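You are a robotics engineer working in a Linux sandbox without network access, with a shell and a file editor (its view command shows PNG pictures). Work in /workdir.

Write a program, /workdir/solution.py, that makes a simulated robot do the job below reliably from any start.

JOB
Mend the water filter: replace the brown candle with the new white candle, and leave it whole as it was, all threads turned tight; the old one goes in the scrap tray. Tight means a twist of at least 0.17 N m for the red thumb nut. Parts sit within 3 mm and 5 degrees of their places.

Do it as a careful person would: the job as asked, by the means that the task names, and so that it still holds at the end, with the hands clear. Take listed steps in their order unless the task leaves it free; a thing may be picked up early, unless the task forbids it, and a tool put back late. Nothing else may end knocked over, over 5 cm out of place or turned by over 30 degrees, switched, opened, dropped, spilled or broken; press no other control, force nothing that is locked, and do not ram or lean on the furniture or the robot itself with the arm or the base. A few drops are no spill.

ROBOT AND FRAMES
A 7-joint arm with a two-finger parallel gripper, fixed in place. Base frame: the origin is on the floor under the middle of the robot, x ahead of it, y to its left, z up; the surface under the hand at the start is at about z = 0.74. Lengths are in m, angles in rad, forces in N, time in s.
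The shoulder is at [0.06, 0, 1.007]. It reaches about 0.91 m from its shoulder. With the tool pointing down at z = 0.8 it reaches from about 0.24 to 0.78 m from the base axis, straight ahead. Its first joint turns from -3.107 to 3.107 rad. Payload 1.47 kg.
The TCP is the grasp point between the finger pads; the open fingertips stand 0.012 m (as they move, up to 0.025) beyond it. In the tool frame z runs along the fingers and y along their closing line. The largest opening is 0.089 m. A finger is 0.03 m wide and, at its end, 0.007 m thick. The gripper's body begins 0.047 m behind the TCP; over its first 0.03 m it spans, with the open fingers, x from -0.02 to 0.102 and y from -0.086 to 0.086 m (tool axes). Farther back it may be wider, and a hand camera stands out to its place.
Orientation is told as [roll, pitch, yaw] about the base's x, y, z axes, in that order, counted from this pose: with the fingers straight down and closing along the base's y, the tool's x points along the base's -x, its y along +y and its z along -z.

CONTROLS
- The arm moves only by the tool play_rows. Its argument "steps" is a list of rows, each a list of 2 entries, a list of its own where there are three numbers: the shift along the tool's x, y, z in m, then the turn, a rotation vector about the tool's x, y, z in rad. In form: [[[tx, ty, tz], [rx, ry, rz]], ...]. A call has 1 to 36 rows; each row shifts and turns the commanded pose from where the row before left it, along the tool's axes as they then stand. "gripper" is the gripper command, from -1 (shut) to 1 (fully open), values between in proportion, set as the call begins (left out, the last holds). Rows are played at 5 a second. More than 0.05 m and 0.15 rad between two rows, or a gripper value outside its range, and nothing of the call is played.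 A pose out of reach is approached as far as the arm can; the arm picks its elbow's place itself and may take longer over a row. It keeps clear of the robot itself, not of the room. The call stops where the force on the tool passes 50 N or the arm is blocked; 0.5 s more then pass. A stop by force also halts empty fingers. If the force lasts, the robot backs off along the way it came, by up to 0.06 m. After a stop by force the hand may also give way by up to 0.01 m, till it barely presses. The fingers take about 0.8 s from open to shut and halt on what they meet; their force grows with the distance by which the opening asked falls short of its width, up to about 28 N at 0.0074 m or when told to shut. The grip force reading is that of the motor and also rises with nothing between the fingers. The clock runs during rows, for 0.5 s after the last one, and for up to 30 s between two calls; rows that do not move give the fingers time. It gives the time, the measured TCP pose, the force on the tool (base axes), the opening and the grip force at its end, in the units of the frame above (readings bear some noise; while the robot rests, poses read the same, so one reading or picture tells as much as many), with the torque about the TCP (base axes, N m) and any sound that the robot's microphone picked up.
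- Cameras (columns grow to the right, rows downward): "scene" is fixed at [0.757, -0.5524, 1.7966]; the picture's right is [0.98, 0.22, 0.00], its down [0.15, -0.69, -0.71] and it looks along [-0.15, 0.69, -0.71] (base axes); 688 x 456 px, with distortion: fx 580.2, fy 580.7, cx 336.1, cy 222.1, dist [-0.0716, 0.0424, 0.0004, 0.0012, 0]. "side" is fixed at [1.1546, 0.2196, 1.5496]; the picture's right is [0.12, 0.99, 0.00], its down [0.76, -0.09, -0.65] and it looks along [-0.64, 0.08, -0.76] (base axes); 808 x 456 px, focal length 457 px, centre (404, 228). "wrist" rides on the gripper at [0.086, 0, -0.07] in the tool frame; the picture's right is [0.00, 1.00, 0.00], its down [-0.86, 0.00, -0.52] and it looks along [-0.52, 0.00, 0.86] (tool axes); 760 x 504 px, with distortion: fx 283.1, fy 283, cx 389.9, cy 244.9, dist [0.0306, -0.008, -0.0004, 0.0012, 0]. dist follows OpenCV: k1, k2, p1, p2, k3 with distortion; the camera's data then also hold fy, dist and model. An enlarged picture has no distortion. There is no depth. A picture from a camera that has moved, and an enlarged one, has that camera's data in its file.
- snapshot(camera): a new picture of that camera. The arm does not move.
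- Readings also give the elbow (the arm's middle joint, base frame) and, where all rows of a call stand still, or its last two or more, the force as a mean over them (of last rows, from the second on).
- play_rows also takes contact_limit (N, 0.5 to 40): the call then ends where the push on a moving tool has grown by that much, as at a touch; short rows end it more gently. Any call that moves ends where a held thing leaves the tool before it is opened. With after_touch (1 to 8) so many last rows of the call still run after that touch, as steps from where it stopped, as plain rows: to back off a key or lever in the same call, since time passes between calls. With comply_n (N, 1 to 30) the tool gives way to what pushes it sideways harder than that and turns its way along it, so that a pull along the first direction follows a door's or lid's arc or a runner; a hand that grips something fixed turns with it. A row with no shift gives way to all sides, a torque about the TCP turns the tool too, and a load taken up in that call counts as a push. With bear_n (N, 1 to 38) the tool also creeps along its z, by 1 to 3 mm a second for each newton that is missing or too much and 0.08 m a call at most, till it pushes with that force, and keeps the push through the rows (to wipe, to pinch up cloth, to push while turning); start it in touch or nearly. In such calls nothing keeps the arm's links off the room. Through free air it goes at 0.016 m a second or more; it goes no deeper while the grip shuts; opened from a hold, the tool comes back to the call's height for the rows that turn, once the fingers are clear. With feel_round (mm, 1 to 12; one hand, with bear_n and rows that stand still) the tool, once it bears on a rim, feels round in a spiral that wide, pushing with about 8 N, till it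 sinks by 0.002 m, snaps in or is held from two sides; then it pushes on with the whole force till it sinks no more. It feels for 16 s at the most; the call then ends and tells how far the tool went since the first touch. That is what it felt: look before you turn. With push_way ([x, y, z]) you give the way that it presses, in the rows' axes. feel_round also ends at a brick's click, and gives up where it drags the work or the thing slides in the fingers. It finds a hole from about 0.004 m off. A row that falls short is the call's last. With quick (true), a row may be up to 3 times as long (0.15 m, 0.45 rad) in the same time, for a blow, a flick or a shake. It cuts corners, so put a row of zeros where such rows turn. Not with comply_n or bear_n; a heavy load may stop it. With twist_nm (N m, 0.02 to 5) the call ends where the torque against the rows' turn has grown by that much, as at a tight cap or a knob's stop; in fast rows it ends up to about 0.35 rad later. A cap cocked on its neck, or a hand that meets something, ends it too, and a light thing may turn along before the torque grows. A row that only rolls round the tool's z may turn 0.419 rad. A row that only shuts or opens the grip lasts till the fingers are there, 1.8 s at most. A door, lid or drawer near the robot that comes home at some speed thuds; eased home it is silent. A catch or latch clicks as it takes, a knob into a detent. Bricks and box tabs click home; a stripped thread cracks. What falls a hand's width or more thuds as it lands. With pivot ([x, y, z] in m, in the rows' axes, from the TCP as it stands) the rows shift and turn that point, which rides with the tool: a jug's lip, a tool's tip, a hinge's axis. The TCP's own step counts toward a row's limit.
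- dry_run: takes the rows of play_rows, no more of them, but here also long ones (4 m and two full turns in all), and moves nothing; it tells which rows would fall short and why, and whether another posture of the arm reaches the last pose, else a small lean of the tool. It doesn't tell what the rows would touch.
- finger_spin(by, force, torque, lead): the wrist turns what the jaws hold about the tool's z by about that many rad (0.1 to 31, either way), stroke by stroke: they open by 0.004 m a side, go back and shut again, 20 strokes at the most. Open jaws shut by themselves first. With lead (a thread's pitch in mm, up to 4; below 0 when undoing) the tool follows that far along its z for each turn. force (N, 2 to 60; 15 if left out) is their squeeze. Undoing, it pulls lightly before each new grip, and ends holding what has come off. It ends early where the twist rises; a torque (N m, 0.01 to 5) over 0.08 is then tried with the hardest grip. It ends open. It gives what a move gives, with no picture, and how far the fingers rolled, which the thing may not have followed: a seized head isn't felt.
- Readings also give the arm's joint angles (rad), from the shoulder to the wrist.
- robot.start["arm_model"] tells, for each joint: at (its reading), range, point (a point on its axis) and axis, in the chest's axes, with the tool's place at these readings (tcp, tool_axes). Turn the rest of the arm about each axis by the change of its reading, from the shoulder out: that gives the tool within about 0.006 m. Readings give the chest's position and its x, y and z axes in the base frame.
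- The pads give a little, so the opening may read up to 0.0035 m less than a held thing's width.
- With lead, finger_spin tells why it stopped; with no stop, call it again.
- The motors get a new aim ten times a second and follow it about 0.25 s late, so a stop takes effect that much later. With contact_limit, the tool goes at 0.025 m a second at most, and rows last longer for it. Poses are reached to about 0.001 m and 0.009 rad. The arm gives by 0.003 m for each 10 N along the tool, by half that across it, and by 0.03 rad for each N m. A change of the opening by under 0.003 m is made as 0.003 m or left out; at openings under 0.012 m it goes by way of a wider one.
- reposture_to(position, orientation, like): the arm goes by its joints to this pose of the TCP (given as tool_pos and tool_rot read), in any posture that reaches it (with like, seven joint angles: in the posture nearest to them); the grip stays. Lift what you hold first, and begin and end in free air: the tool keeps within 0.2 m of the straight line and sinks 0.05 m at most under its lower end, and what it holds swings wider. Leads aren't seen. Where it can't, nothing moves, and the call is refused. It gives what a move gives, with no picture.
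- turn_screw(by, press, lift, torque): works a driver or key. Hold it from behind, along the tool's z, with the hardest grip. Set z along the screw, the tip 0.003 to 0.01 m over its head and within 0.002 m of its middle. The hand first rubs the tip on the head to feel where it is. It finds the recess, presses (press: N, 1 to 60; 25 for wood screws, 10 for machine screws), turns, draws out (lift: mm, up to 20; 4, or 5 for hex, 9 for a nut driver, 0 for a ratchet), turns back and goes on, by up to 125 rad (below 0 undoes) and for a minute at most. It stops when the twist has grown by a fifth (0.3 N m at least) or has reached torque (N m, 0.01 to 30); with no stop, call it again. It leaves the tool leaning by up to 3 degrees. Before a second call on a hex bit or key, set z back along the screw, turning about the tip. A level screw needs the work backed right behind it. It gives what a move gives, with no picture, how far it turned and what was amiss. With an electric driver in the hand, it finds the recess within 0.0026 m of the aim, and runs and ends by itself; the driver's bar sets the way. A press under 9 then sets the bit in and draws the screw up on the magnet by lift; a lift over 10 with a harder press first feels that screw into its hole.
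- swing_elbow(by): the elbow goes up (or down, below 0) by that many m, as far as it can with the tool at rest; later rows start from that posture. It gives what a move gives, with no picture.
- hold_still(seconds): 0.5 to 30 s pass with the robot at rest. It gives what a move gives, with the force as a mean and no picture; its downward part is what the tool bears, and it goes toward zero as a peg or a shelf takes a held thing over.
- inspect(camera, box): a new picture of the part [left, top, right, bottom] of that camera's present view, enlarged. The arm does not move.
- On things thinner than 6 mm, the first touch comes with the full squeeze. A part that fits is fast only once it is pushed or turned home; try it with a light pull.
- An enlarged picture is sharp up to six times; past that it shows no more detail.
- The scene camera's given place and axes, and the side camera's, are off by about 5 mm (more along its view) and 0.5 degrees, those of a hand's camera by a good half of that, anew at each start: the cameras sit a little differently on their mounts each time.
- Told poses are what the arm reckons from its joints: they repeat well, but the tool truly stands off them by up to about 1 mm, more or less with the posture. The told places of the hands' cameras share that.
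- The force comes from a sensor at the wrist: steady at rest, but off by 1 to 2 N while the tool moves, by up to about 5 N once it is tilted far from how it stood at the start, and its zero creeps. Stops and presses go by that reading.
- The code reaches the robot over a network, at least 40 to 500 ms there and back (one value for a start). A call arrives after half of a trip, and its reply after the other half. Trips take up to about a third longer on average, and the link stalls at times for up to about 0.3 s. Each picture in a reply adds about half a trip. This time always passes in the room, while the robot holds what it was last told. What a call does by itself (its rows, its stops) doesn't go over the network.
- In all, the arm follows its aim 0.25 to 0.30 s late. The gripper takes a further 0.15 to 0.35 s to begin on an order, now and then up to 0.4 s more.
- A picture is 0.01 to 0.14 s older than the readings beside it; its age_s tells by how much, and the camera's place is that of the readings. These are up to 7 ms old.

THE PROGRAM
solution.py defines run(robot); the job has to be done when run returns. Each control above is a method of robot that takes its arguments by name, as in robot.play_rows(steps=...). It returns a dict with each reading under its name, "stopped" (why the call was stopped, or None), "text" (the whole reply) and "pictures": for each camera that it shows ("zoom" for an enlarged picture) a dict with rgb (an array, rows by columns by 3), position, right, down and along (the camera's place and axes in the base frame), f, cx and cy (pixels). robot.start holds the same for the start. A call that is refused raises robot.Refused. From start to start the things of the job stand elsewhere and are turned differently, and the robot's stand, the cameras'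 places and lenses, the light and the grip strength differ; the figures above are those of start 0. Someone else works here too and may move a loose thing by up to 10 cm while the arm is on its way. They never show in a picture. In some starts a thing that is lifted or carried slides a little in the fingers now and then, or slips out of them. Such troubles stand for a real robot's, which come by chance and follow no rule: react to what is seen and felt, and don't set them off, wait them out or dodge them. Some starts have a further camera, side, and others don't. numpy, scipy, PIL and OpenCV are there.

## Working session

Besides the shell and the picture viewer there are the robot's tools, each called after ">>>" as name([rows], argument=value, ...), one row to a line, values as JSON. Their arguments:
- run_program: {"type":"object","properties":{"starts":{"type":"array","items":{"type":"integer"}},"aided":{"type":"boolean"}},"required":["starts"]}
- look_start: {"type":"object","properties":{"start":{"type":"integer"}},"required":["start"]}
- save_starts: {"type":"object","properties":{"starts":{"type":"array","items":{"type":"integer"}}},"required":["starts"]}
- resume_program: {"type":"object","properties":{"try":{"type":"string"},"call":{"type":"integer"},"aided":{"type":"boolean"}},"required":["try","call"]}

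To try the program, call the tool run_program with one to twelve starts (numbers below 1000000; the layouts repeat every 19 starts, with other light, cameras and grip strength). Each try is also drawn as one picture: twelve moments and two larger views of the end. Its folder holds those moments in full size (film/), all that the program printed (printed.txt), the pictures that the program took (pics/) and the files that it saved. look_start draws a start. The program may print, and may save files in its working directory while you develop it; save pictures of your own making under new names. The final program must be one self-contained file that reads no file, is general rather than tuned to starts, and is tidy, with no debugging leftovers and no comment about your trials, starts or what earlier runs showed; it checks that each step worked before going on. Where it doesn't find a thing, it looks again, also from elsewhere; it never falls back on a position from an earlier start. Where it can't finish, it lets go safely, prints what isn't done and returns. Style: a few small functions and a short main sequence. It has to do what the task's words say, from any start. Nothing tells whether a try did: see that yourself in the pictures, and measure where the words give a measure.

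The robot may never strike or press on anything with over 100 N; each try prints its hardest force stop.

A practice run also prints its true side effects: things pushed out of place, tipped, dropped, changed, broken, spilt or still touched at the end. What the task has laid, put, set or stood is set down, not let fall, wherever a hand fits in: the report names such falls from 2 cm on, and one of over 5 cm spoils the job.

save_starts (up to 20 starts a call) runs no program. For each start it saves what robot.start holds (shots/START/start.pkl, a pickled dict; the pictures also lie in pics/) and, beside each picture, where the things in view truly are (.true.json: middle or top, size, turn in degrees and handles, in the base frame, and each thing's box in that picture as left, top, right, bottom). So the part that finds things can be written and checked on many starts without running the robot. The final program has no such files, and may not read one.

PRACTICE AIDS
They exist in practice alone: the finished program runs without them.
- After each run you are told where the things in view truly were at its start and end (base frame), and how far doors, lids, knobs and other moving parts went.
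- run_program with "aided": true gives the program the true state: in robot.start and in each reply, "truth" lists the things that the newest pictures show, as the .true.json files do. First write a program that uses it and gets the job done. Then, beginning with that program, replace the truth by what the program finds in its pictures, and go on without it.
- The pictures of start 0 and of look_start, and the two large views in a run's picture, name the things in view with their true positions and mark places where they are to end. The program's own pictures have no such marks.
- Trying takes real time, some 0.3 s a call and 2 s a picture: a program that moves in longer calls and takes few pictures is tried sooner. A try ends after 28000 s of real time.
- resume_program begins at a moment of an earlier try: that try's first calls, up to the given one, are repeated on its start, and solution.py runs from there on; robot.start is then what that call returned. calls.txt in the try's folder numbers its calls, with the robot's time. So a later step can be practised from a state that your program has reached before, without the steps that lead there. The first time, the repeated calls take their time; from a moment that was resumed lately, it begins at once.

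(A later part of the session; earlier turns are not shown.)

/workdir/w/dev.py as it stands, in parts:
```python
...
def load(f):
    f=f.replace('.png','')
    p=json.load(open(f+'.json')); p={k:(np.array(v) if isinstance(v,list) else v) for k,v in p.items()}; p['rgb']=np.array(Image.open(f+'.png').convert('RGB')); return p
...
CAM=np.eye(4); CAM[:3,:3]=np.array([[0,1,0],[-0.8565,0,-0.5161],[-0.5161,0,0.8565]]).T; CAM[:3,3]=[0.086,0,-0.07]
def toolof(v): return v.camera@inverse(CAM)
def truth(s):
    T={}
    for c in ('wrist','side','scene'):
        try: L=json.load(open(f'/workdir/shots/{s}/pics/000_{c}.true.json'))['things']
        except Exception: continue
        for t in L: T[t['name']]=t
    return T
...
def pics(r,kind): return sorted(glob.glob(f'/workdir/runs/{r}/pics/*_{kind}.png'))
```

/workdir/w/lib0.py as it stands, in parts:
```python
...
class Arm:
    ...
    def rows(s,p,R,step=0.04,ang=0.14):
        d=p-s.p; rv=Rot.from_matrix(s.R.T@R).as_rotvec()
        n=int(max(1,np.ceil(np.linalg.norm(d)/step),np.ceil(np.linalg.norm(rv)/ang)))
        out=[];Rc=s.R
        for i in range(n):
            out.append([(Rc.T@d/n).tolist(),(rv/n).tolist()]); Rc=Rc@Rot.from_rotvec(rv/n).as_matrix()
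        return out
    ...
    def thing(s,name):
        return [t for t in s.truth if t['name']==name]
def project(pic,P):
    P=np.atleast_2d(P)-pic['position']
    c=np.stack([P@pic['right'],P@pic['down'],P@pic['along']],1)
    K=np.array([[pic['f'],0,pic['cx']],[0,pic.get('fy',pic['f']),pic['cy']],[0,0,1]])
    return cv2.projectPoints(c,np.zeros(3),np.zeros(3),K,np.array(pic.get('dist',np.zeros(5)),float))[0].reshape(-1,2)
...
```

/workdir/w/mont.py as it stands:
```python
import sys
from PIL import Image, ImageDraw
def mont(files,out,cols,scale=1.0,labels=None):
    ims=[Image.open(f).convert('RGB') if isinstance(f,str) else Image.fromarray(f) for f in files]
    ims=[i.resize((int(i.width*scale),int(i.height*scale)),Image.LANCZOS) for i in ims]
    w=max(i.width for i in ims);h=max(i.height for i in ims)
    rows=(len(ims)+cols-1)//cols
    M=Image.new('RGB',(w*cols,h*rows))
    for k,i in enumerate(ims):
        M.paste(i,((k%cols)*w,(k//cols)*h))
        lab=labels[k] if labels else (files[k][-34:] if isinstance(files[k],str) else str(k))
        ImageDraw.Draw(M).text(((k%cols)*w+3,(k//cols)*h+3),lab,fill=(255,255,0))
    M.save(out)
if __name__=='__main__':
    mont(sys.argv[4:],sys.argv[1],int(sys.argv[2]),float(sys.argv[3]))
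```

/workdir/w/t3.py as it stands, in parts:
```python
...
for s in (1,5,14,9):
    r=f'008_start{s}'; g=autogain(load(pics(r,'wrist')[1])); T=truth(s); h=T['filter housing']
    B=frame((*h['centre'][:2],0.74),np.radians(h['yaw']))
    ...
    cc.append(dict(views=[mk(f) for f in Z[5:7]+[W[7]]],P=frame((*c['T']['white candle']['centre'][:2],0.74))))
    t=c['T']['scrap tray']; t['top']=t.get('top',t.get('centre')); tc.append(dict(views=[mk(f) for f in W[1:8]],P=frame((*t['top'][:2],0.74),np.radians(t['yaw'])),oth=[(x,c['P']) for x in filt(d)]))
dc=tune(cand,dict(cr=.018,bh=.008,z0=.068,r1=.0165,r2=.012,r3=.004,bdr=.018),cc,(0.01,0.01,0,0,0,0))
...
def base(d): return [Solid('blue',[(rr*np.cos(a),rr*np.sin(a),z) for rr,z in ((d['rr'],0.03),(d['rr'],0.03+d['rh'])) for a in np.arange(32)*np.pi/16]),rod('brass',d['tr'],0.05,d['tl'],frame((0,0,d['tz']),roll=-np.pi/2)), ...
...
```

View /workdir/w/m.png

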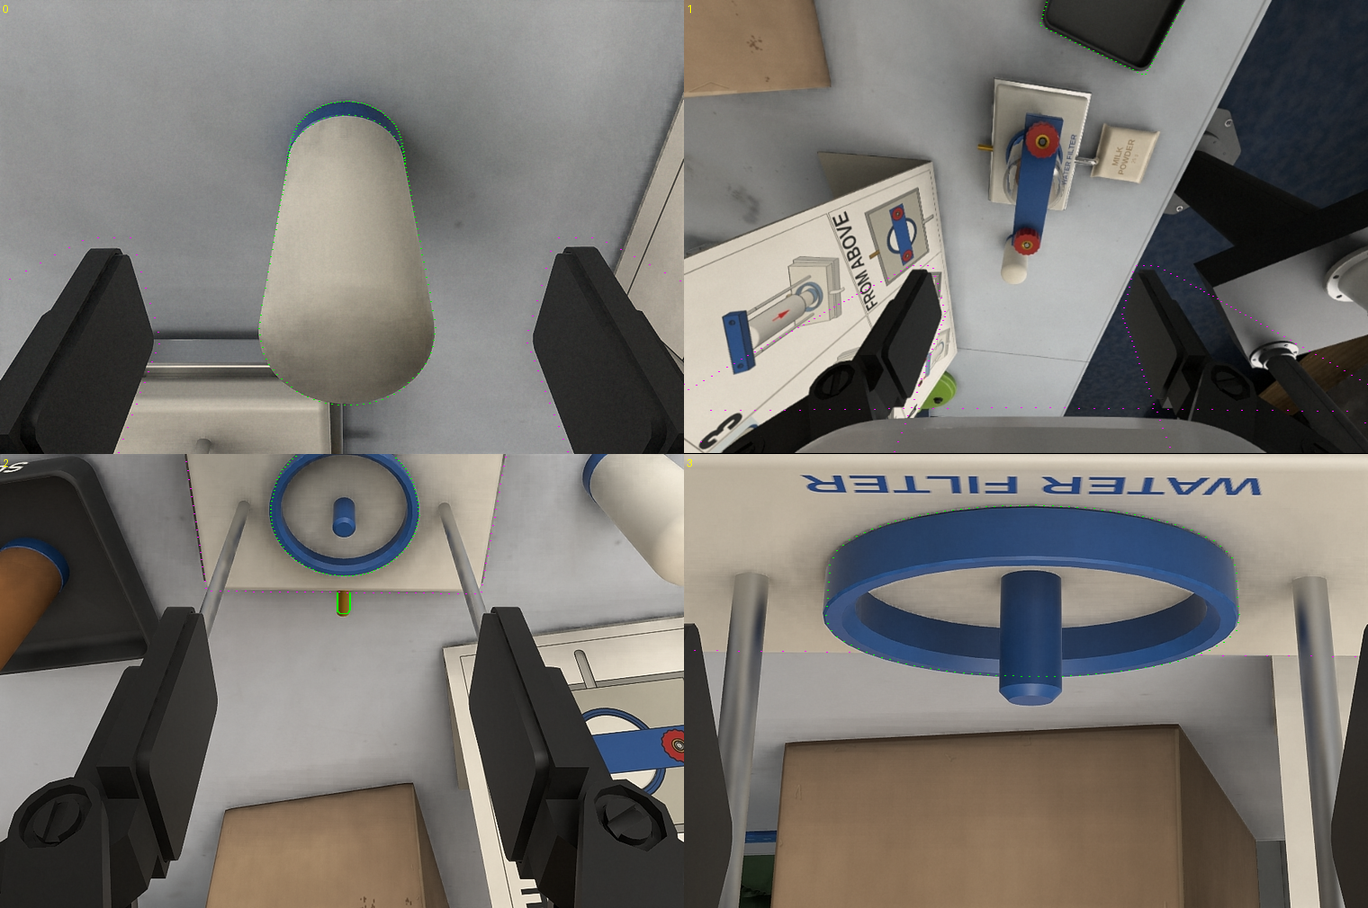

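```bash
cd /workdir; cat > src/a_shapes.py <<'E'
"""Mend the water filter: swap its brown candle for the white one.

Every part is a few coloured convex solids. Their outlines are fitted to the pictures to find the
parts, to see how they sit in the fingers and to check each step.
"""
from itertools import combinations, product

import cv2
import numpy as np
from numpy.linalg import inv, norm
from scipy.spatial import ConvexHull
from scipy.spatial.transform import Rotation

TABLE = 0.74
SHOULDER = np.array([0.06, 0, 1.007])
UP = np.array([0, 0, 1.0])


class Mishap(Exception):
    """A move went wrong; the step can be tried again."""


class Stuck(Exception):
    """A step can't be done."""


# ---------------------------------------------------------------- frames and shapes

def frame(xyz=(0, 0, 0), yaw=0.0, pitch=0.0, roll=0.0):
    pose = np.eye(4)
    pose[:3, :3] = Rotation.from_euler('xyz', [roll, pitch, yaw]).as_matrix()
    pose[:3, 3] = xyz
    return pose


def moved(pose, shift, turn=(0, 0, 0)):
    """The pose shifted, and turned about its origin, in the axes that it is given in."""
    out = pose.copy()
    out[:3, :3] = cv2.Rodrigues(np.asarray(turn, float))[0] @ pose[:3, :3]
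    out[:3, 3] += shift
    return out


def apply(pose, points):
    return np.asarray(points) @ pose[:3, :3].T + pose[:3, 3]


def wrap(angle, period=2 * np.pi):
    return (angle + period / 2) % period - period / 2


def heading(vector):
    return np.arctan2(vector[1], vector[0])


def tilt(pose):
    return np.arccos(np.clip(pose[2, 2], -1, 1))


class Solid:
    """A convex body; traced if its outline shows in the pictures as the end of its colour."""

    def __init__(self, colour, points, traced=True):
        self.colour, self.points, self.traced = colour, np.array(points, float), traced
        self.planes = np.unique(ConvexHull(self.points).equations.round(7), axis=0)

    def at(self, pose):
        return Solid(self.colour, apply(pose, self.points), self.traced)

    def crossed(self, eye, targets):
        """How far along the way from eye to each target the body begins; inf if it is missed."""
        rate = (targets - eye) @ self.planes[:, :3].T + 1e-12
        share = -(self.planes[:, :3] @ eye + self.planes[:, 3]) / rate
        enter = np.where(rate < 0, share, 0).max(1)
        return np.where(enter < np.where(rate > 0, share, np.inf).min(1), enter, np.inf)


def lathe(colour, profile, traced=True):
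    turn = np.linspace(0, 2 * np.pi, 32 if traced else 12, endpoint=False)
    return Solid(colour, [(r * np.cos(a), r * np.sin(a), z) for r, z in profile for a in turn], traced)


def rod(colour, radius, low, high, traced=True):
    return lathe(colour, [(radius, low), (radius, high)], traced)


def block(colour, xs, ys, zs, traced=True):
    return Solid(colour, list(product(xs, ys, zs)), traced)


def corners(solids):
    return np.concatenate([solid.points for solid in solids])


def middle(solids):
    return (corners(solids).min(0) + corners(solids).max(0)) / 2


class Part:
    """A piece of the filter. Its frame has the origin in the middle of its foot.

    seat: its place on the base. entry: how far above that it first meets its peg or studs.
    width: what the fingers span. hold: the heights at which they take it, standing and lying.
    depth: how far beyond the TCP that point is held. room: the radius it needs on the table.
    """

    def __init__(self, solids, seat, entry, width, hold, depth, room):
        self.solids, self.seat, self.entry = solids, frame(seat), entry
        self.width, self.hold, self.depth, self.room = width, hold, depth, room


STUD, PLATE, FILTER_TOP = 0.046, 0.03, 0.148
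THREAD, LEAD = 0.0063, 0.001 / (2 * np.pi)
NUTS = ('left nut', 'right nut')


def thumb_nut(x):
    solids = [rod('red', 0.0117, 0.004, 0.015), rod('brass', 0.00485, 0.015, 0.0152),
              rod('red', 0.006, 0, 0.004, traced=False)]
    return Part(solids, (x, 0, 0.133), 0.015, 0.024, (0.009, 0.0095), 0.018, 0.05)


def candle(colour):
    body = [(0.018, 0.0083), (0.018, 0.0706), (0.017, 0.074), (0.0134, 0.078), (0.004, 0.08)]
    solids = [rod('blue', 0.0183, 0, 0.0083), lathe(colour, body)]
    return Part(solids, (0, 0, PLATE), 0.023, 0.036, (0.061, 0.05), 0.014, 0.07)


def housing():
    solids = [block('blue', (-0.06, 0.06), (-0.0139, 0.0139), (0.0917, 0.103)),
              rod('glass', 0.028, 0, 0.0917, traced=False)]
    return Part(solids, (0, 0, PLATE), 0.027, 0.056, (0.074, 0.05), 0.011, 0.08)


PARTS = {'left nut': thumb_nut(-STUD), 'right nut': thumb_nut(STUD), 'housing': housing(),
         'brown candle': candle('brown'), 'white candle': candle('white')}
SHAPES = {name: part.solids for name, part in PARTS.items()}
SHAPES['tray'] = [block('black', (-0.055, 0.055), (-0.06, 0.06), (0, 0.021))]
SHAPES['base'] = [
    rod('blue', 0.0333, PLATE, PLATE + 0.009),
    rod('brass', 0.0033, 0.05, 0.069).at(frame((0, 0, 0.021), roll=-np.pi / 2)),
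    block('white', (-0.072, 0.072), (-0.051, 0.051), (0, PLATE), traced=False),
    rod('steel', 0.003, 0, 0.03, traced=False).at(frame((0, -0.05, 0.02), roll=np.pi / 2)),
    *(rod('steel', 0.0035, PLATE, FILTER_TOP, traced=False).at(frame((x, 0, 0))) for x in (-STUD, STUD))]


def fingertip(opening):
    """How far the fingers end beyond the TCP."""
    return np.interp(opening, [0.03, 0.056, 0.075, 0.089], [0.0245, 0.021, 0.017, 0.012])


def hand_shape(opening):
    """Fingers, body, wrist, motor and camera, in the hand's frame: z up the hand, the camera at -x."""
    tip, inner = -fingertip(opening), opening / 2 - 0.0005
    side = [(inner, tip), (inner + 0.009, tip), (inner + 0.018, tip + 0.012), (inner, 0.047),
            (inner + 0.045, 0.047)]
    fingers = [Solid('hand', [(x, sign * y, z) for x in (-0.0155, 0.0155) for y, z in side])
               for sign in (-1, 1)]
    return fingers + [block('hand', (-0.025, 0.025), (-0.065, 0.065), (0.046, 0.15)),
                      block('hand', (-0.055, 0.055), (-0.055, 0.055), (0.15, 0.3)),
                      block('hand', (0.02, 0.052), (-0.025, 0.025), (0.08, 0.15)),
                      block('hand', (-0.102, -0.06), (-0.016, 0.016), (0.047, 0.1))]
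E
cat > src/b_sight.py <<'E'


# ---------------------------------------------------------------- pictures

def ramp(values, low, high):
    return np.clip((values - low) / (high - low), 0, 1)


def grey_gains(rgb):
    """The channel gains that turn the table, the bluest of the pale things in view, plain grey."""
    pixels = rgb.reshape(-1, 3) + 1.0
    pale = pixels[(pixels.min(1) > 100) & (pixels.max(1) < 1.4 * pixels.min(1))]
    warmth = np.log(pale[:, 0] / pale[:, 2])
    table = np.median(pale[warmth < np.percentile(warmth, 10) + 0.04], axis=0)
    return table[1] / table


def colour_maps(rgb):
    """How much each pixel is of each colour, from 0 to 1."""
    r, g, b = cv2.split(cv2.GaussianBlur(rgb, (0, 0), 0.6))
    warmth, hue = (r - b) / (r + 15), (g - b) / np.maximum(r - b, 1)
    strong = ramp(warmth, 0.3, 0.55)
    return {
        'red': ramp((r - g) / (r + 15), 0.2, 0.55) * ramp(hue, 0.26, 0.14),
        'brown': strong * ramp(hue, 0.14, 0.24) * ramp(hue, 0.56, 0.46),
        'brass': strong * ramp(hue, 0.42, 0.58),
        'blue': ramp((b - r) / (b + 40), 0.17, 0.36),
        'white': ramp(warmth, 0.02, 0.085) * ramp(warmth, 0.4, 0.28) * ramp(g, 40, 70),
        'black': ramp(g, 115, 65) * ramp(abs(r - b) / (g + 30), 0.25, 0.15),
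        'table': ramp(abs(warmth), 0.075, 0.045) * ramp(g, 70, 100),
    }


def camera_pose(picture):
    pose = frame(picture['position'])
    axes = np.column_stack([picture['right'], picture['down'], picture['along']])
    pose[:3, :3] = Rotation.from_matrix(axes).as_matrix()
    return pose


class View:
    """A picture, its camera, and the solids that ride with the camera and stand in its way."""

    def __init__(self, picture, gains, mount=np.eye(4), hand=()):
        self.camera, self.hand = camera_pose(picture) @ mount, list(hand)
        self.focal = np.array([picture['f'], picture.get('fy') or picture['f']])
        self.centre = np.array([picture['cx'], picture['cy']])
        self.dist = np.zeros(5) if picture.get('dist') is None else np.array(picture['dist'], float)
        self.rgb = np.float32(picture['rgb']) * np.float32(gains)
        self.size = np.array(self.rgb.shape[1::-1])
        self.maps = colour_maps(self.rgb)

    def project(self, points, camera=None):
        """The pixels of the points, and the size of a pixel at each, in m."""
        camera = self.camera if camera is None else camera
        local = (np.atleast_2d(points) - camera[:3, 3]) @ camera[:3, :3]
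        depth = np.maximum(local[:, 2], 1e-3)
        x, y = np.clip(local[:, :2].T / depth, -1.8, 1.8)
        k1, k2, p1, p2, k3 = self.dist
        r2 = np.minimum(x * x + y * y, 3)
        bulge = 1 + r2 * (k1 + r2 * (k2 + r2 * k3))
        flat = np.column_stack([x * bulge + 2 * p1 * x * y + p2 * (r2 + 2 * x * x),
                                y * bulge + 2 * p2 * x * y + p1 * (r2 + 2 * y * y)])
        return flat * self.focal + self.centre, depth / self.focal[0]

    def at_height(self, pixel, z):
        """The point at height z that a pixel shows."""
        flat = ((np.array(pixel, float) - self.centre) / self.focal).reshape(1, 1, 2)
        ray = self.camera[:3, :3] @ np.append(cv2.undistortPoints(flat, np.eye(3), self.dist), 1)
        return self.camera[:3, 3] + ray * (z - self.camera[2, 3]) / min(ray[2], -1e-3)

    def shows(self, points, others=(), colour=None):
        """Which points lie in the picture, neither behind other solids nor on their own colour."""
        pixels = self.project(points)[0]
        seen = ((pixels > 2) & (pixels < self.size - 3)).all(1)
        for solid, pose in [*others, *self.hand]:
            if solid.colour != 'glass':
                back = inv(pose)
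                begins = solid.crossed(apply(back, self.camera[:3, 3]), apply(back, points))
                seen &= begins >= (np.inf if solid.colour == colour else 0.996)
        return seen

    def sample(self, image, pixels):
        return cv2.remap(image, np.float32(pixels), None, cv2.INTER_LINEAR, borderMode=cv2.BORDER_REPLICATE)

    def blobs(self, colour, least=12):
        """The middles and areas, in pixels, of the patches of a colour."""
        _, _, stats, middles = cv2.connectedComponentsWithStats(np.uint8(self.maps[colour] > 0.5))
        return [(pixel, area) for pixel, area in zip(middles[1:], stats[1:, cv2.CC_STAT_AREA]) if area >= least]

    def outline(self, solid, pose, count=64):
        """Points round a solid's outline, in its own frame, and the outward normals in the picture."""
        pixels = self.project(apply(pose, solid.points))[0]
        start = cv2.convexHull(np.float32(pixels), returnPoints=False).ravel()
        end = np.roll(start, -1)
        side = pixels[end] - pixels[start]
        length = norm(side, axis=1) + 1e-9
        run = np.cumsum(length)
        along = (np.arange(count) + 0.5) / count * run[-1]
        k = np.searchsorted(run, along)
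        share = ((run[k] - along) / length[k])[:, None]
        points = solid.points[start[k]] * share + solid.points[end[k]] * (1 - share)
        return points, side[k, ::-1] * [1, -1] / length[k, None]

    def edges(self, colour, pixels, normals, span):
        """How far along each normal the colour ends, in pixels within span, and whether it does."""
        ticks, pace = np.arange(-20, 21), max(span / 16, 0.5)
        lines = pixels[:, None] + normals[:, None] * (ticks * pace)[:, None]
        width = 4 if pace < 1 else 2
        kernel = np.float32([[1] * width + [0] + [-1] * width]) / width
        drop = cv2.filter2D(self.sample(self.maps[colour], lines), -1, kernel, borderType=cv2.BORDER_REPLICATE)
        best = (drop * np.exp(-(ticks * pace / span) ** 2 / 2)).argmax(1)
        contrast = (np.gradient(self.sample(self.rgb, lines), axis=1) ** 2).sum(2) + 1e-6
        weight = contrast * (abs(ticks - ticks[best, None]) <= width)
        return (weight @ ticks) / weight.sum(1) * pace, drop[np.arange(len(best)), best] > 0.35

    def matches(self, solids, pose, others, reach):
        """For each solid in sight: outline points, normals, edge pixels, and which have an edge."""
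        for solid in (solid for solid in solids if solid.traced):
            points, normals = self.outline(solid, pose)
            rest = [*others, *((s, pose) for s in solids if s.traced or s.colour != solid.colour if s is not solid)]
            seen = self.shows(apply(pose, points), rest, solid.colour)
            if seen.sum() >= 6:
                points, normals = points[seen], normals[seen]
                pixels, scale = self.project(apply(pose, points))
                offset, found = self.edges(solid.colour, pixels, normals, max(reach / scale.mean(), 2.5))
                yield points, normals, pixels + normals * offset[:, None], found


FINE = (0.012, 0.012, 0.008, 0.005, 0.003, 0.002, 0.0015, 0.0015)
COARSE = (0.016, 0.01, 0.005)
FLAT = (0.01, 0.01, 0, 0, 0, 0.2)
FREE = (0.01, 0.01, 0.004, 0.15, 0.15, 0.3)


def fit(views, solids, pose, slack, others=(), axes=np.eye(4), mount_slack=(0,) * 6, reaches=FINE):
    """Move the pose till the outlines of the solids lie on the edges in the pictures.

    slack tells how far it may shift along and turn about the given axes, mount_slack the same for
    the camera on its mount. Gives the share of the outlines that fits, the pose and the mount.
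    """
    slack = np.array([*slack, *mount_slack], float)
    told, local = [view.camera for view in views], inv(axes) @ pose

    def state(x):
        steps = (x * slack).reshape(4, 3)
        return axes @ moved(local, *steps[:2]), moved(np.eye(4), *steps[2:])

    def misfit(x, pairs):
        pose, mount = state(x)
        gaps = []
        for view, camera, points, normals, goal, _ in pairs:
            pixels, scale = view.project(apply(pose, points), camera @ mount)
            gaps.append(((pixels - goal) * normals).sum(1) * scale / np.hypot(0.0002, 0.6 * scale))
        return np.concatenate(gaps)

    x, free, score = np.zeros(12), np.flatnonzero(slack), 0.0
    for reach in reaches:
        pose, mount = state(x)
        for view, camera in zip(views, told):
            view.camera = camera @ mount
        pairs = [(view, camera, *match) for view, camera in zip(views, told)
                 for match in view.matches(solids, pose, others, reach)]
        if not pairs:
            return 0.0, pose, mount
        found, gap = np.concatenate([pair[-1] for pair in pairs]), misfit(x, pairs)
        slope = np.column_stack([misfit(x + 0.01 * np.eye(12)[k], pairs) - gap for k in free]) / 0.01
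        step = np.zeros(len(free))
        for _ in range(4):
            weight = 0.1 * found / (1 + ((gap + slope @ step) * 0.0008 / reach) ** 2)
            step = -np.linalg.solve(slope.T * weight @ slope + np.eye(len(free)), slope.T * weight @ gap + x[free])
        x[free] += step
        score = (found & (abs(gap + slope @ step) < 3)).sum() / (len(found) + 6)
    return score, *state(x)


def best_fit(views, solids, guesses, slack, others=(), axes=np.eye(4)):
    """The best score and pose that any of the guesses leads to."""
    rough = [fit(views, solids, guess, slack, others, axes, reaches=COARSE) for guess in guesses]
    rough.sort(key=lambda result: -result[0])
    fine = [fit(views, solids, pose, slack, others, axes, reaches=FINE[2:])[:2] for _, pose, _ in rough[:6]]
    return max(fine, key=lambda result: result[0], default=(0.0, None))
E
cat > src/c_arm.py <<'E'


# ---------------------------------------------------------------- arm

TOOL_AXES = np.array([-1, 1, -1])


def mid_yaw(xyz):
    """The hand's yaw at the middle of the wrist's range; its camera then points away from the robot."""
    return heading(np.asarray(xyz) - SHOULDER) - np.pi


def angles(pose):
    """Yaw, pitch and roll of a pose of the hand, the yaw counted within the wrist's range."""
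    roll, pitch, yaw = Rotation.from_matrix(pose[:3, :3]).as_euler('xyz')
    return np.array([mid_yaw(pose[:3, 3]) + wrap(yaw - mid_yaw(pose[:3, 3])), pitch, roll])


def wrist_turn(pose):
    return abs(angles(pose)[0] - mid_yaw(pose[:3, 3]))


def overreach(pose):
    """By how much the wrist would have to stand farther from the shoulder than it can."""
    wrist = apply(pose, (0, 0, 0.247)) - SHOULDER
    return max(0.0, np.hypot(norm(wrist[:2]) - 0.076, wrist[2]) - 0.64)


def within_reach(pose):
    inward = (SHOULDER - pose[:3, 3]) * [1, 1, 0]
    while overreach(pose) and (SHOULDER - pose[:3, 3]) @ inward > 0:
        pose = moved(pose, 0.004 * inward / norm(inward))
    return pose


class Arm:
    """Moves the hand. Its poses are those of the TCP, with z up the hand and the camera at -x."""

    def __init__(self, robot):
        self.robot, self.reading, self.width = robot, robot.start, None

    @property
    def pose(self):
        return frame(self.reading['tool_pos'], *self.reading['tool_rot'][::-1])

    def play(self, rows, **options):
        """Play rows; true if all were played."""
        for k in range(0, len(rows), 36):
            self.reading = self.robot.play_rows(steps=rows[k:k + 36], **options)
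            if self.width and self.reading['opening'] < self.width / 2:
                raise Mishap('it slipped out of the fingers')
            if self.reading['stopped']:
                return False
        return True

    def rows_to(self, goal, pace=0.04, turn=0.14):
        start = self.pose
        first, shift, swing = angles(start), goal[:3, 3] - start[:3, 3], angles(goal) - angles(start)
        count = int(max(norm(shift) / pace, norm(swing) / turn)) + 1
        path = [frame(start[:3, 3] + shift * s, *(first + swing * s)) for s in np.linspace(0, 1, count + 1)]
        steps = [inv(a) @ b for a, b in zip(path, path[1:])]
        return [[(TOOL_AXES * step[:3, 3]).tolist(),
                 (TOOL_AXES * Rotation.from_matrix(step[:3, :3]).as_rotvec()).tolist()] for step in steps]

    def can_reach(self, goal):
        return 'would fall short' not in self.robot.dry_run(steps=self.rows_to(goal, 0.1, 0.3))

    def go(self, goal, pace=0.04, exact=False):
        """Move through free air."""
        for _ in range(3 if exact else 1):
            error = inv(goal) @ self.pose
            if norm(error[:3, 3]) < 0.0003 and norm(error[:3, :3] - np.eye(3)) < 0.004:
                return
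            if not self.play(self.rows_to(goal, pace)):
                raise Mishap(f'the arm was stopped: {self.reading["stopped"]}')

    def touch(self, goal, pace=0.005, force=4):
        """Move gently; true if something was met on the way."""
        return not self.play(self.rows_to(goal, pace), contact_limit=force)

    def spin(self, angle, rise=0.0, pace=0.41, **options):
        """Turn about the hand's axis, anticlockwise from above; true if nothing stopped it."""
        count = int(abs(angle) / pace) + 1
        return self.play([[[0, 0, -rise / count], [0, 0, -angle / count]]] * count, **options)

    def open(self, width=0.089):
        self.width = None
        self.play([[[0, 0, 0], [0, 0, 0]]], gripper=float(min(2 * width / 0.089 - 1, 1)))

    def shut(self, width):
        """Grip a thing of this width."""
        self.play([[[0, 0, 0], [0, 0, 0]]], gripper=-1)
        if abs(self.reading['opening'] - width) > 0.005:
            raise Mishap('the fingers did not close on it')
        self.width = width

    def unwind(self, goal):
        """Go to the pose with the elbow up and the wrist within its range."""
        yaw, out = angles(goal)[0], mid_yaw(goal[:3, 3]) + np.pi
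        self.reading = self.robot.reposture_to(position=goal[:3, 3].tolist(), orientation=[0, 0, float(wrap(yaw))],
                                               like=[float(out), 0, 0, 1.8, 0, 1.4, float(out - yaw - np.pi)])
E
cat > w/t4.py <<'E'
exec(open('/workdir/w/dev.py').read())
np.set_printoptions(precision=3,suppress=True,linewidth=150)
from stats import at
for s in range(19):
    T=truth(s); h=T['filter housing']; B=frame((*h['centre'][:2],0.74),np.radians(h['yaw']))
    out=[]
    for c in ('scene','side'):
        p=load(f'shots/{s}/pics/000_{c}') if glob.glob(f'shots/{s}/pics/000_{c}.png') else None
        if p is None: continue
        g=grey_gains(p['rgb']); v=View(p,g)
        P=apply(B,[(x,y,0) for x in np.arange(-.3,.3,.02) for y in np.arange(-.1,.1,.02)])
        rgb=v.sample(v.rgb,v.project(P)[0][None])[0]; k=(rgb.min(1)>90)&(rgb.max(1)<1.25*rgb.min(1))
        out.append((c,g,np.percentile(np.log(rgb[k,0]/rgb[k,2]),[25,50])))
    print(s,*out)
E
sed -i '/^def moved(s,T)/d' w/dev.py; sed -i 's/inverse(/inv(/g' w/dev.py; python3 w/t4.py
```

```text
0 ('scene', array([1.081, 1.   , 0.94 ]), array([-0.003,  0.002])) ('side', array([1.03, 1.  , 0.94]), array([0.003, 0.007]))
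1 ('scene', array([1.036, 1.   , 0.956]), array([-0.009, -0.004])) ('side', array([1.038, 1.   , 0.958]), array([-0.003,  0.002]))
2 ('scene', array([1.017, 1.   , 0.974]), array([0.004, 0.009])) ('side', array([1.091, 1.   , 0.923]), array([0.001, 0.006]))
3 ('scene', array([1.011, 1.   , 0.973]), array([-0.003,  0.002])) ('side', array([1.095, 1.   , 0.92 ]), array([-0.002,  0.004]))
4 ('scene', array([1.066, 1.   , 0.963]), array([0.001, 0.006])) ('side', array([1.038, 1.   , 0.96 ]), array([-0.002,  0.009]))
5 ('scene', array([1.115, 1.   , 0.916]), array([-0.008, -0.   ])) ('side', array([1.   , 1.   , 0.964]), array([-0.006,  0.   ]))
6 ('scene', array([1.071, 1.   , 0.943]), array([-0.004,  0.001])) ('side', array([1.057, 1.   , 0.954]), array([-0.01 , -0.004]))
7 ('scene', array([1.035, 1.   , 0.967]), array([-0.002,  0.005])) ('side', array([1.052, 1.   , 0.964]), array([-0.002,  0.004]))
8 ('scene', array([1.048, 1.   , 0.983]), array([0.007, 0.018])) ('side', array([1.011, 1.   , 0.972]), array([0.007, 0.02 ]))
9 ('scene', array([1.005, 1.   , 0.989]), array([0.002, 0.011])) ('side', array([0.973, 1.   , 0.993]), array([-0.007,  0.005]))
10 ('scene', array([1.061, 1.   , 0.935]), array([-0.001,  0.006])) ('side', array([1.07 , 1.   , 0.925]), array([-0.003,  0.005]))
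11 ('scene', array([1.023, 1.   , 0.973]), array([0.   , 0.007])) ('side', array([1.033, 1.   , 0.949]), array([0.003, 0.012]))
12 ('scene', array([1.049, 1.   , 0.962]), array([-0.007,  0.002])) ('side', array([1.039, 1.   , 0.969]), array([0.005, 0.013]))
13 ('scene', array([1.07 , 1.   , 0.943]), array([-0.005,  0.   ])) ('side', array([1.031, 1.   , 0.971]), array([-0.009, -0.003]))
14 ('scene', array([1.07 , 1.   , 0.915]), array([0.002, 0.006])) ('side', array([1.053, 1.   , 0.93 ]), array([-0.003,  0.001]))
15 ('scene', array([1.047, 1.   , 0.952]), array([0.001, 0.009])) ('side', array([1.055, 1.   , 0.98 ]), array([0.003, 0.009]))
16 ('scene', array([0.995, 1.   , 0.964]), array([-0.005,  0.001])) ('side', array([1.048, 1.   , 0.931]), array([-0.002,  0.007]))
17 ('scene', array([1.006, 1.   , 0.978]), array([0.   , 0.009])) ('side', array([1.042, 1.   , 0.931]), array([0.002, 0.008]))
18 ('scene', array([1.047, 1.   , 0.941]), array([-0.003,  0.002])) ('side', array([1.023, 1.   , 0.962]), array([0.002, 0.01 ]))
```

```bash
cd /workdir; python3 - <<'E'
s=open('src/c_arm.py').read()
s=s.replace('''            if not self.play(self.rows_to(goal, pace)):
''','''            if not self.play(self.rows_to(goal, pace) + [STILL]):
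''').replace('''TOOL_AXES = np.array([-1, 1, -1])
''','''TOOL_AXES = np.array([-1, 1, -1])
STILL = [[0, 0, 0], [0, 0, 0]]
''')
a=s.index('    def spin(');b=s.index('    def unwind(')
s=s[:a]+'''    def spin(self, angle, rise=0.0, pace=0.41, **options):
        """Turn about the hand's axis, anticlockwise from above; true if nothing stopped it."""
        count = int(abs(angle) / pace) + 1
        return self.play([[[0, 0, -rise / count], [0, 0, -angle / count]]] * count, **options)

    def open(self, width=0.089):
        self.width = None
        self.play([STILL], gripper=float(min(2 * width / 0.089 - 1, 1)))

    def shut(self, width):
        """Grip a thing of this width."""
        self.play([STILL], gripper=-1)
        if abs(self.reading['opening'] - width) > 0.005:
            raise Mishap('the fingers did not close on it')
        self.width = width

'''+s[b:]
open('src/c_arm.py','w').write(s)
s=open('src/a_shapes.py').read()
s=s.replace('''    def at(self, pose):
        return Solid(self.colour, apply(pose, self.points), self.traced)
''','''    def at(self, pose, traced=True):
        return Solid(self.colour, apply(pose, self.points), self.traced and traced)
''')
open('src/a_shapes.py','w').write(s)
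s=open('src/b_sight.py').read()
s=s.replace("            if solid.colour != 'glass':","            if solid.colour not in ('glass', 'black'):")
s=s.replace("            rest = [*others, *((s, pose) for s in solids if s.traced or s.colour != solid.colour if s is not solid)]\n",
"            rest = [*others, *((other, pose) for other in solids if other is not solid)]\n")
s=s.replace("""        for solid in (solid for solid in solids if solid.traced):
            points, normals""","""        for solid in traced(solids):
            points, normals""")
open('src/b_sight.py','w').write(s)
s=open('src/a_shapes.py').read()
s=s.replace('''def corners(solids):''','''def traced(solids):
    return [solid for solid in solids if solid.traced]


def corners(solids):''').replace("rod('red', 0.006, 0, 0.004, traced=False)","rod('boss', 0.006, 0, 0.004, traced=False)")
open('src/a_shapes.py','w').write(s)
E
cat > src/d_bench.py <<'E'


# ---------------------------------------------------------------- what stands where

CELL = 0.004
GRID = np.dstack(np.meshgrid(np.arange(-0.1, 1.1, CELL), np.arange(-0.8, 0.9, CELL), [TABLE]))
UNSEEN, BARE, TALL, OTHER = range(4)


def cells(points):
    """The column and row of the table's grid under each point."""
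    index = np.round((np.atleast_2d(points)[:, :2] - GRID[0, 0, :2]) / CELL).astype(np.int32)
    return np.clip(index, 0, np.int32(GRID.shape[1::-1]) - 1)


def under(grid, points):
    return grid[tuple(cells(points).T[::-1])]


def inset(mask):
    """How far inside the mask each cell lies, in m."""
    return cv2.distanceTransform(np.uint8(mask), cv2.DIST_L2, 5) * CELL


class Bench:
    """The poses of the things as last seen, and a map of the rest of the table."""

    def __init__(self):
        self.poses = {}
        self.ground = np.full(GRID.shape[:2], UNSEEN, np.uint8)

    def seat(self, name):
        return self.poses['base'] @ PARTS[name].seat

    def over(self, name, point, half):
        """Whether the point lies within a rectangle round the middle of a thing."""
        return name in self.poses and (abs(apply(inv(self.poses[name]), point)[:2]) < half).all()

    def middle(self, name, pose=None):
        return apply(self.poses[name] if pose is None else pose, middle(SHAPES[name]))

    def above_seat(self, name):
        """How far straight above its place on the base a part stands; inf if it is elsewhere."""
        offset = inv(self.seat(name)) @ self.poses[name]
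        return offset[2, 3] if norm(offset[:2, 3]) < 0.003 and tilt(offset) < 0.09 else np.inf

    def riders(self, name):
        """The parts that move with a thing."""
        return [part for part in PARTS if name == 'base' and part in self.poses and self.above_seat(part) < 0.012]

    def solids(self, name):
        """A thing's solids, with those of its riders, in its own frame."""
        return SHAPES[name] + [solid.at(inv(self.poses[name]) @ self.poses[part], 'candle' not in part)
                               for part in self.riders(name) for solid in SHAPES[part]]

    def others(self, name=None):
        """All solids but those of this thing and its riders, each with its pose."""
        own = [name, *self.riders(name)]
        return [(solid, pose) for other, pose in self.poses.items() if other not in own for solid in SHAPES[other]]

    def put(self, name, pose):
        for part in self.riders(name):
            self.poses[part] = pose @ inv(self.poses[name]) @ self.poses[part]
        self.poses[name] = pose

    def chart(self, view):
        """Note which of the table near the camera is bare, and where pale things stand up from it."""
        near = norm(GRID[..., :2] - view.camera[:2, 3], axis=2) < 0.42
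        near[near] = view.shows(GRID[near], self.others())
        pixels = view.project(GRID[near])[0].round().astype(int).T[::-1]
        bare = cv2.blur(view.maps['table'], (5, 5))[tuple(pixels)] > 0.5
        self.ground[near] = np.where(bare, BARE, np.where(view.rgb[..., 0][tuple(pixels)] > 80, TALL, OTHER))

    def heights(self, but=None):
        """The height of the known things over the table's grid."""
        heights = np.full(GRID.shape[:2], TABLE, np.float32)
        placed = [apply(pose, solid.points) for solid, pose in self.others(but)]
        for points in sorted(placed, key=lambda points: points[:, 2].max()):
            cv2.fillConvexPoly(heights, cv2.convexHull(cells(points)), float(points[:, 2].max()))
        return heights

    def crowding(self, name, opening):
        """A function that tells how badly the hand, at a pose, crowds things other than this one."""
        share = np.linspace(0, 1, 11)[:, None]
        hand = np.concatenate([a + share * (b - a) for solid in hand_shape(opening)
                               for a, b in combinations(solid.points, 2)])
        known = self.heights(name)
        layers = [(10, known), (2, cv2.dilate(known, np.ones((3, 3)))), (0.5, cv2.dilate(known, np.ones((9, 9)))),
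                  (1, TABLE + np.minimum(3 * inset(self.ground == TALL), 0.3))]

        def cost(pose):
            points = apply(pose, hand)
            return sum(weight * max(0, (under(layer, points) - points[:, 2]).max()) for weight, layer in layers)
        return cost

    def room(self, but=None):
        """How far each cell is from the nearest thing or edge."""
        return inset((cv2.medianBlur(self.ground, 5) == BARE) & (self.heights(but) < TABLE + 0.001))

    def free_spots(self, name):
        """Bare spots of the table with room for a part, those nearest to the filter first."""
        out = norm(GRID[..., :2] - SHOULDER[:2], axis=2)
        good = (self.room(name) > PARTS[name].room) & (out > 0.32) & (out < 0.62)
        spots = GRID[::5, ::5][good[::5, ::5]]
        return sorted(spots, key=lambda spot: norm(spot - self.poses['base'][:3, 3]))[:40]

    def guesses(self, name, view, turns):
        """For each patch of one of a thing's colours: resting poses that would explain it."""
        solids, others = self.solids(name), self.others(name)
        depth = inset(self.ground == TALL)
        keys = [solid for solid in traced(solids) if solid.colour != 'brass' or name == 'base']
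        for solid, floor in product(keys, (TABLE, TABLE + PLATE) if name in PARTS else (TABLE,)):
            size = np.prod(np.sort(np.ptp(solid.points, axis=0))[1:])
            rests = [moved(turn, (floor - apply(turn, corners(solids))[:, 2].min()) * UP) for turn in turns]
            centres = [apply(rest, middle([solid])) for rest in rests]
            for pixel, area in view.blobs(solid.colour):
                point = view.at_height(pixel, centres[0][2])
                if (0.08 < area * view.project(point)[1][0] ** 2 / size < 2.5
                        and 0.2 < norm(point - SHOULDER) < 0.95 and under(depth, point)[0] < 0.04
                        and (floor == TABLE or self.over('base', point, (0.08, 0.06)))
                        and view.shows([point], others, solid.colour)[0]):
                    yield [moved(rest, view.at_height(pixel, centre[2]) - centre)
                           for rest, centre in zip(rests, centres)]

    def locate(self, name, views, near=None):
        """Search pictures for a thing, standing or fallen; gives the best score and pose."""
        solids, yaws = self.solids(name), np.arange(24) * np.pi / 12
        turns = [frame(yaw=yaw) for yaw in (yaws[:1] if name in PARTS and name != 'housing' else yaws)]
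        if name in PARTS:
            turns += [frame(yaw=yaw, roll=np.pi / 2) for yaw in yaws[::2]] + [frame(roll=np.pi)] * (name in NUTS)
        guesses = []
        for view in views:
            for group in self.guesses(name, view, turns):
                if near is None:
                    guesses += sorted(group, key=lambda pose: -view.cover(solids, pose))[:3]
                else:
                    guesses += [pose for pose in group if norm(self.middle(name, pose) - near) < 0.06]
        slack = FREE if name in PARTS and near is not None else FLAT
        return best_fit(views, solids, guesses, slack, self.others(name))
E
python3 - <<'E'
s=open('/workdir/src/b_sight.py').read()
s=s.replace('''    def outline(self''','''    def cover(self, solids, pose):
        """A quick measure of how well the insides of the solids have their colours."""
        return sum(self.sample(self.maps[solid.colour], self.project(apply(pose, solid.inside))[0][None]).mean()
                   for solid in traced(solids))

    def outline(self''')
open('/workdir/src/b_sight.py','w').write(s)
s=open('/workdir/src/a_shapes.py').read()
s=s.replace('''round(7), axis=0)
''','''round(7), axis=0)
        self.inside = np.concatenate([share * self.points + (1 - share) * self.points.mean(0) for share in (0.3, 0.7)])
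''')
open('/workdir/src/a_shapes.py','w').write(s)
E
cat > w/t5.py <<'E'
exec(open('/workdir/w/dev.py').read())
np.set_printoptions(precision=1,suppress=True,linewidth=150)
def whole():
    b=Bench(); b.poses['base']=frame((0,0,-1))
    for n in ('left nut','right nut','housing','brown candle'): b.poses[n]=b.seat(n)
    return b
for s in range(19):
    T=truth(s); h=T['filter housing']; B=frame((*h['centre'][:2],0.74),np.radians(h['yaw']))
    print(s,end=' ')
    for c in ('scene','side'):
        p=load(f'shots/{s}/pics/000_{c}'); v=View(p,grey_gains(p['rgb'])); b=whole(); t=time.time()
        sc,P=b.locate('base',[v]); print(c,'%.1fs %.2f'%(time.time()-t,sc),None if P is None else ((P[:2,3]-B[:2,3])*1000,int(np.degrees(wrap(heading(P[:,0])-heading(B[:,0]))))),end=' ')
    print()
for s in (1,5,14,9):
    r=f'008_start{s}'; g=grey_gains(load(pics(r,'wrist')[1])['rgb']); T=truth(s); h=T['filter housing']; B=frame((*h['centre'][:2],0.74),np.radians(h['yaw']))
    for i in (1,6,7):
        v=View(load(pics(r,'wrist')[i]),g); v.hand=[(x,toolof(v)@np.diag([-1,1,-1,1])) for x in hand_shape(0.089)[:3]]
        b=whole(); t=time.time(); sc,P=b.locate('base',[v]); print(s,i,'%.1fs %.2f'%(time.time()-t,sc),None if P is None else ((P[:2,3]-B[:2,3])*1000,int(np.degrees(wrap(heading(P[:,0])-heading(B[:,0]))))),end=' ')
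        b.put('base',B)
        for n,k in (('white candle','white candle'),('tray','scrap tray')):
            t=time.time(); sc,P=b.locate(n,[v]); print('|',n,'%.1fs %.2f'%(time.time()-t,sc),None if P is None else ((P[:2,3]-T[k].get('centre',T[k].get('top'))[:2])*1000,round(tilt(P),1)),end=' ')
        print()
E
python3 w/t5.py | sed 's/array//g; s/np.float64//g'
```

```text
0 scene 1.1s 0.58 (([ 2.2, -2. ]), 0) side 2.0s 0.49 (([-4.3, -2.3]), 0) 
1 scene 1.7s 0.60 (([7.6, 3.4]), 0) side 1.8s 0.60 (([ 7.4, -2. ]), 0) 
2 scene 1.8s 0.60 (([-13.3,  -1.1]), 0) side 1.7s 0.59 (([ 5.3, -3.4]), 0) 
3 scene 1.2s 0.50 (([-0., -3.]), 0) side 4.8s 0.52 (([-0.3, -2.7]), 0) 
4 scene 1.8s 0.54 (([3.8, 5.8]), 0) side 2.8s 0.55 (([-6.1,  0.7]), 0) 
5 scene 8.0s 0.48 (([  4.7, -16.2]), 0) side 1.7s 0.58 (([9.8, 5.8]), 0) 
6 scene 1.7s 0.56 (([-0.7, -5.3]), -1) side 2.1s 0.70 (([3. , 0.4]), 0) 
7 scene 2.4s 0.62 (([-1.5,  4.7]), 0) side 3.6s 0.60 (([-1. , -6.4]), 0) 
8 scene 4.4s 0.56 (([-9.5,  2.7]), 0) side 1.2s 0.53 (([-3.7,  7.5]), 0) 
9 scene 1.9s 0.59 (([12.3,  0.4]), 0) side 1.8s 0.60 (([ 1.5, -0.5]), 0) 
10 scene 1.7s 0.60 (([-15.3,   9.2]), 0) side 1.8s 0.39 (([-5.3,  6.2]), 0) 
11 scene 1.8s 0.58 (([-4.6,  3.9]), 0) side 1.2s 0.51 (([-0.9, -1.3]), 0) 
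12 scene 2.3s 0.53 (([-2.6, -3.1]), 0) side 2.7s 0.56 (([0.2, 3. ]), 0) 
13 scene 2.0s 0.56 (([-3.7, -2.1]), 0) side 3.4s 0.61 (([-3.4,  0.3]), 0) 
14 scene 1.8s 0.55 (([-0.7,  1.5]), 0) side 1.6s 0.59 (([ 5.5, -6.4]), 0) 
15 scene 6.0s 0.54 (([  7.1, -14. ]), 0) side 1.7s 0.59 (([17.4, -3.6]), 0) 
16 scene 1.5s 0.56 (([-9.9, -1.6]), 0) side 2.2s 0.62 (([0.4, 3.7]), 0) 
17 scene 2.8s 0.60 (([  3.1, -10.1]), 0) side 1.3s 0.51 (([-9.4, -4.7]), 0) 
18 scene 2.7s 0.60 (([2. , 9.1]), 0) side 3.3s 0.47 (([-12.8,  -0. ]), 0) 
1 1 1.7s 0.82 (([0. , 2.2]), 0) | white candle 0.2s 0.36 (([160.1,  73.7]), (1.6)) | tray 0.1s 0.90 (([4.3, 1.1]), (0.0)) 
1 6 2.3s 0.83 (([-1.6,  0.6]), 0) | white candle 0.2s 0.76 (([-3.3,  3. ]), (0.0)) | tray 0.1s 0.16 (([-439.1, -117.6]), (0.0)) 
1 7 2.2s 0.73 (([ 2.5, -2.6]), 0) | white candle 0.2s 0.62 (([0.3, 0.7]), (0.0)) | tray 0.1s 0.56 (([5.5, 2.1]), (0.0)) 
5 1 1.2s 0.77 (([-1.5,  2.1]), 0) | white candle 0.2s 0.36 (([-258.6, -418.7]), (1.6)) | tray 0.1s 0.76 (([-1.3,  3.7]), (0.0)) 
5 6 1.8s 0.86 (([ 1.4, -2.5]), 0) | white candle 0.2s 0.60 (([ 1.8, -1.6]), (0.0)) | tray 0.1s 0.34 (([-202.4, -168.9]), (0.0)) 
5 7 2.3s 0.58 (([-2.1,  1.5]), 0) | white candle 0.2s 0.62 (([-1.3,  1.7]), (0.0)) | tray 0.1s 0.71 (([ 329.7, -140.5]), (0.0)) 
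14 1 1.3s 0.84 (([-1.4,  0.4]), 0) | white candle 0.2s 0.71 (([ -450.5, -1260.4]), (1.6)) | tray 0.0s 0.81 (([-1.1, -0.8]), (0.0)) 
14 6 1.9s 0.88 (([0.8, 1.4]), 0) | white candle 0.2s 0.76 (([1.6, 3.2]), (0.0)) | tray 0.1s 0.20 (([-35.1,  24.2]), (0.0)) 
14 7 1.8s 0.70 (([-0.1, -2.4]), 0) | white candle 0.2s 0.62 (([-0.5, -0.5]), (0.0)) | tray 0.0s 0.74 (([-0.2, -4.1]), (0.0)) 
9 1 1.7s 0.80 (([ 1. , -3.8]), 0) | white candle 0.3s 0.49 (([ 1.9, -4.6]), (0.0)) | tray 0.0s 0.83 (([ 3.1, -4.8]), (0.0)) 
9 6 2.2s 0.83 (([-2.6,  3.5]), 0) | white candle 0.2s 0.66 (([-1.5,  2.2]), (0.0)) | tray 0.1s 0.60 (([-1.7,  3.2]), (0.0)) 
9 7 2.4s 0.71 (([-0.2, -1.6]), 0) | white candle 0.3s 0.62 (([ 1.5, -3.4]), (0.0)) | tray 0.0s 0.77 (([ 2.6, -3.6]), (0.0)) 
```

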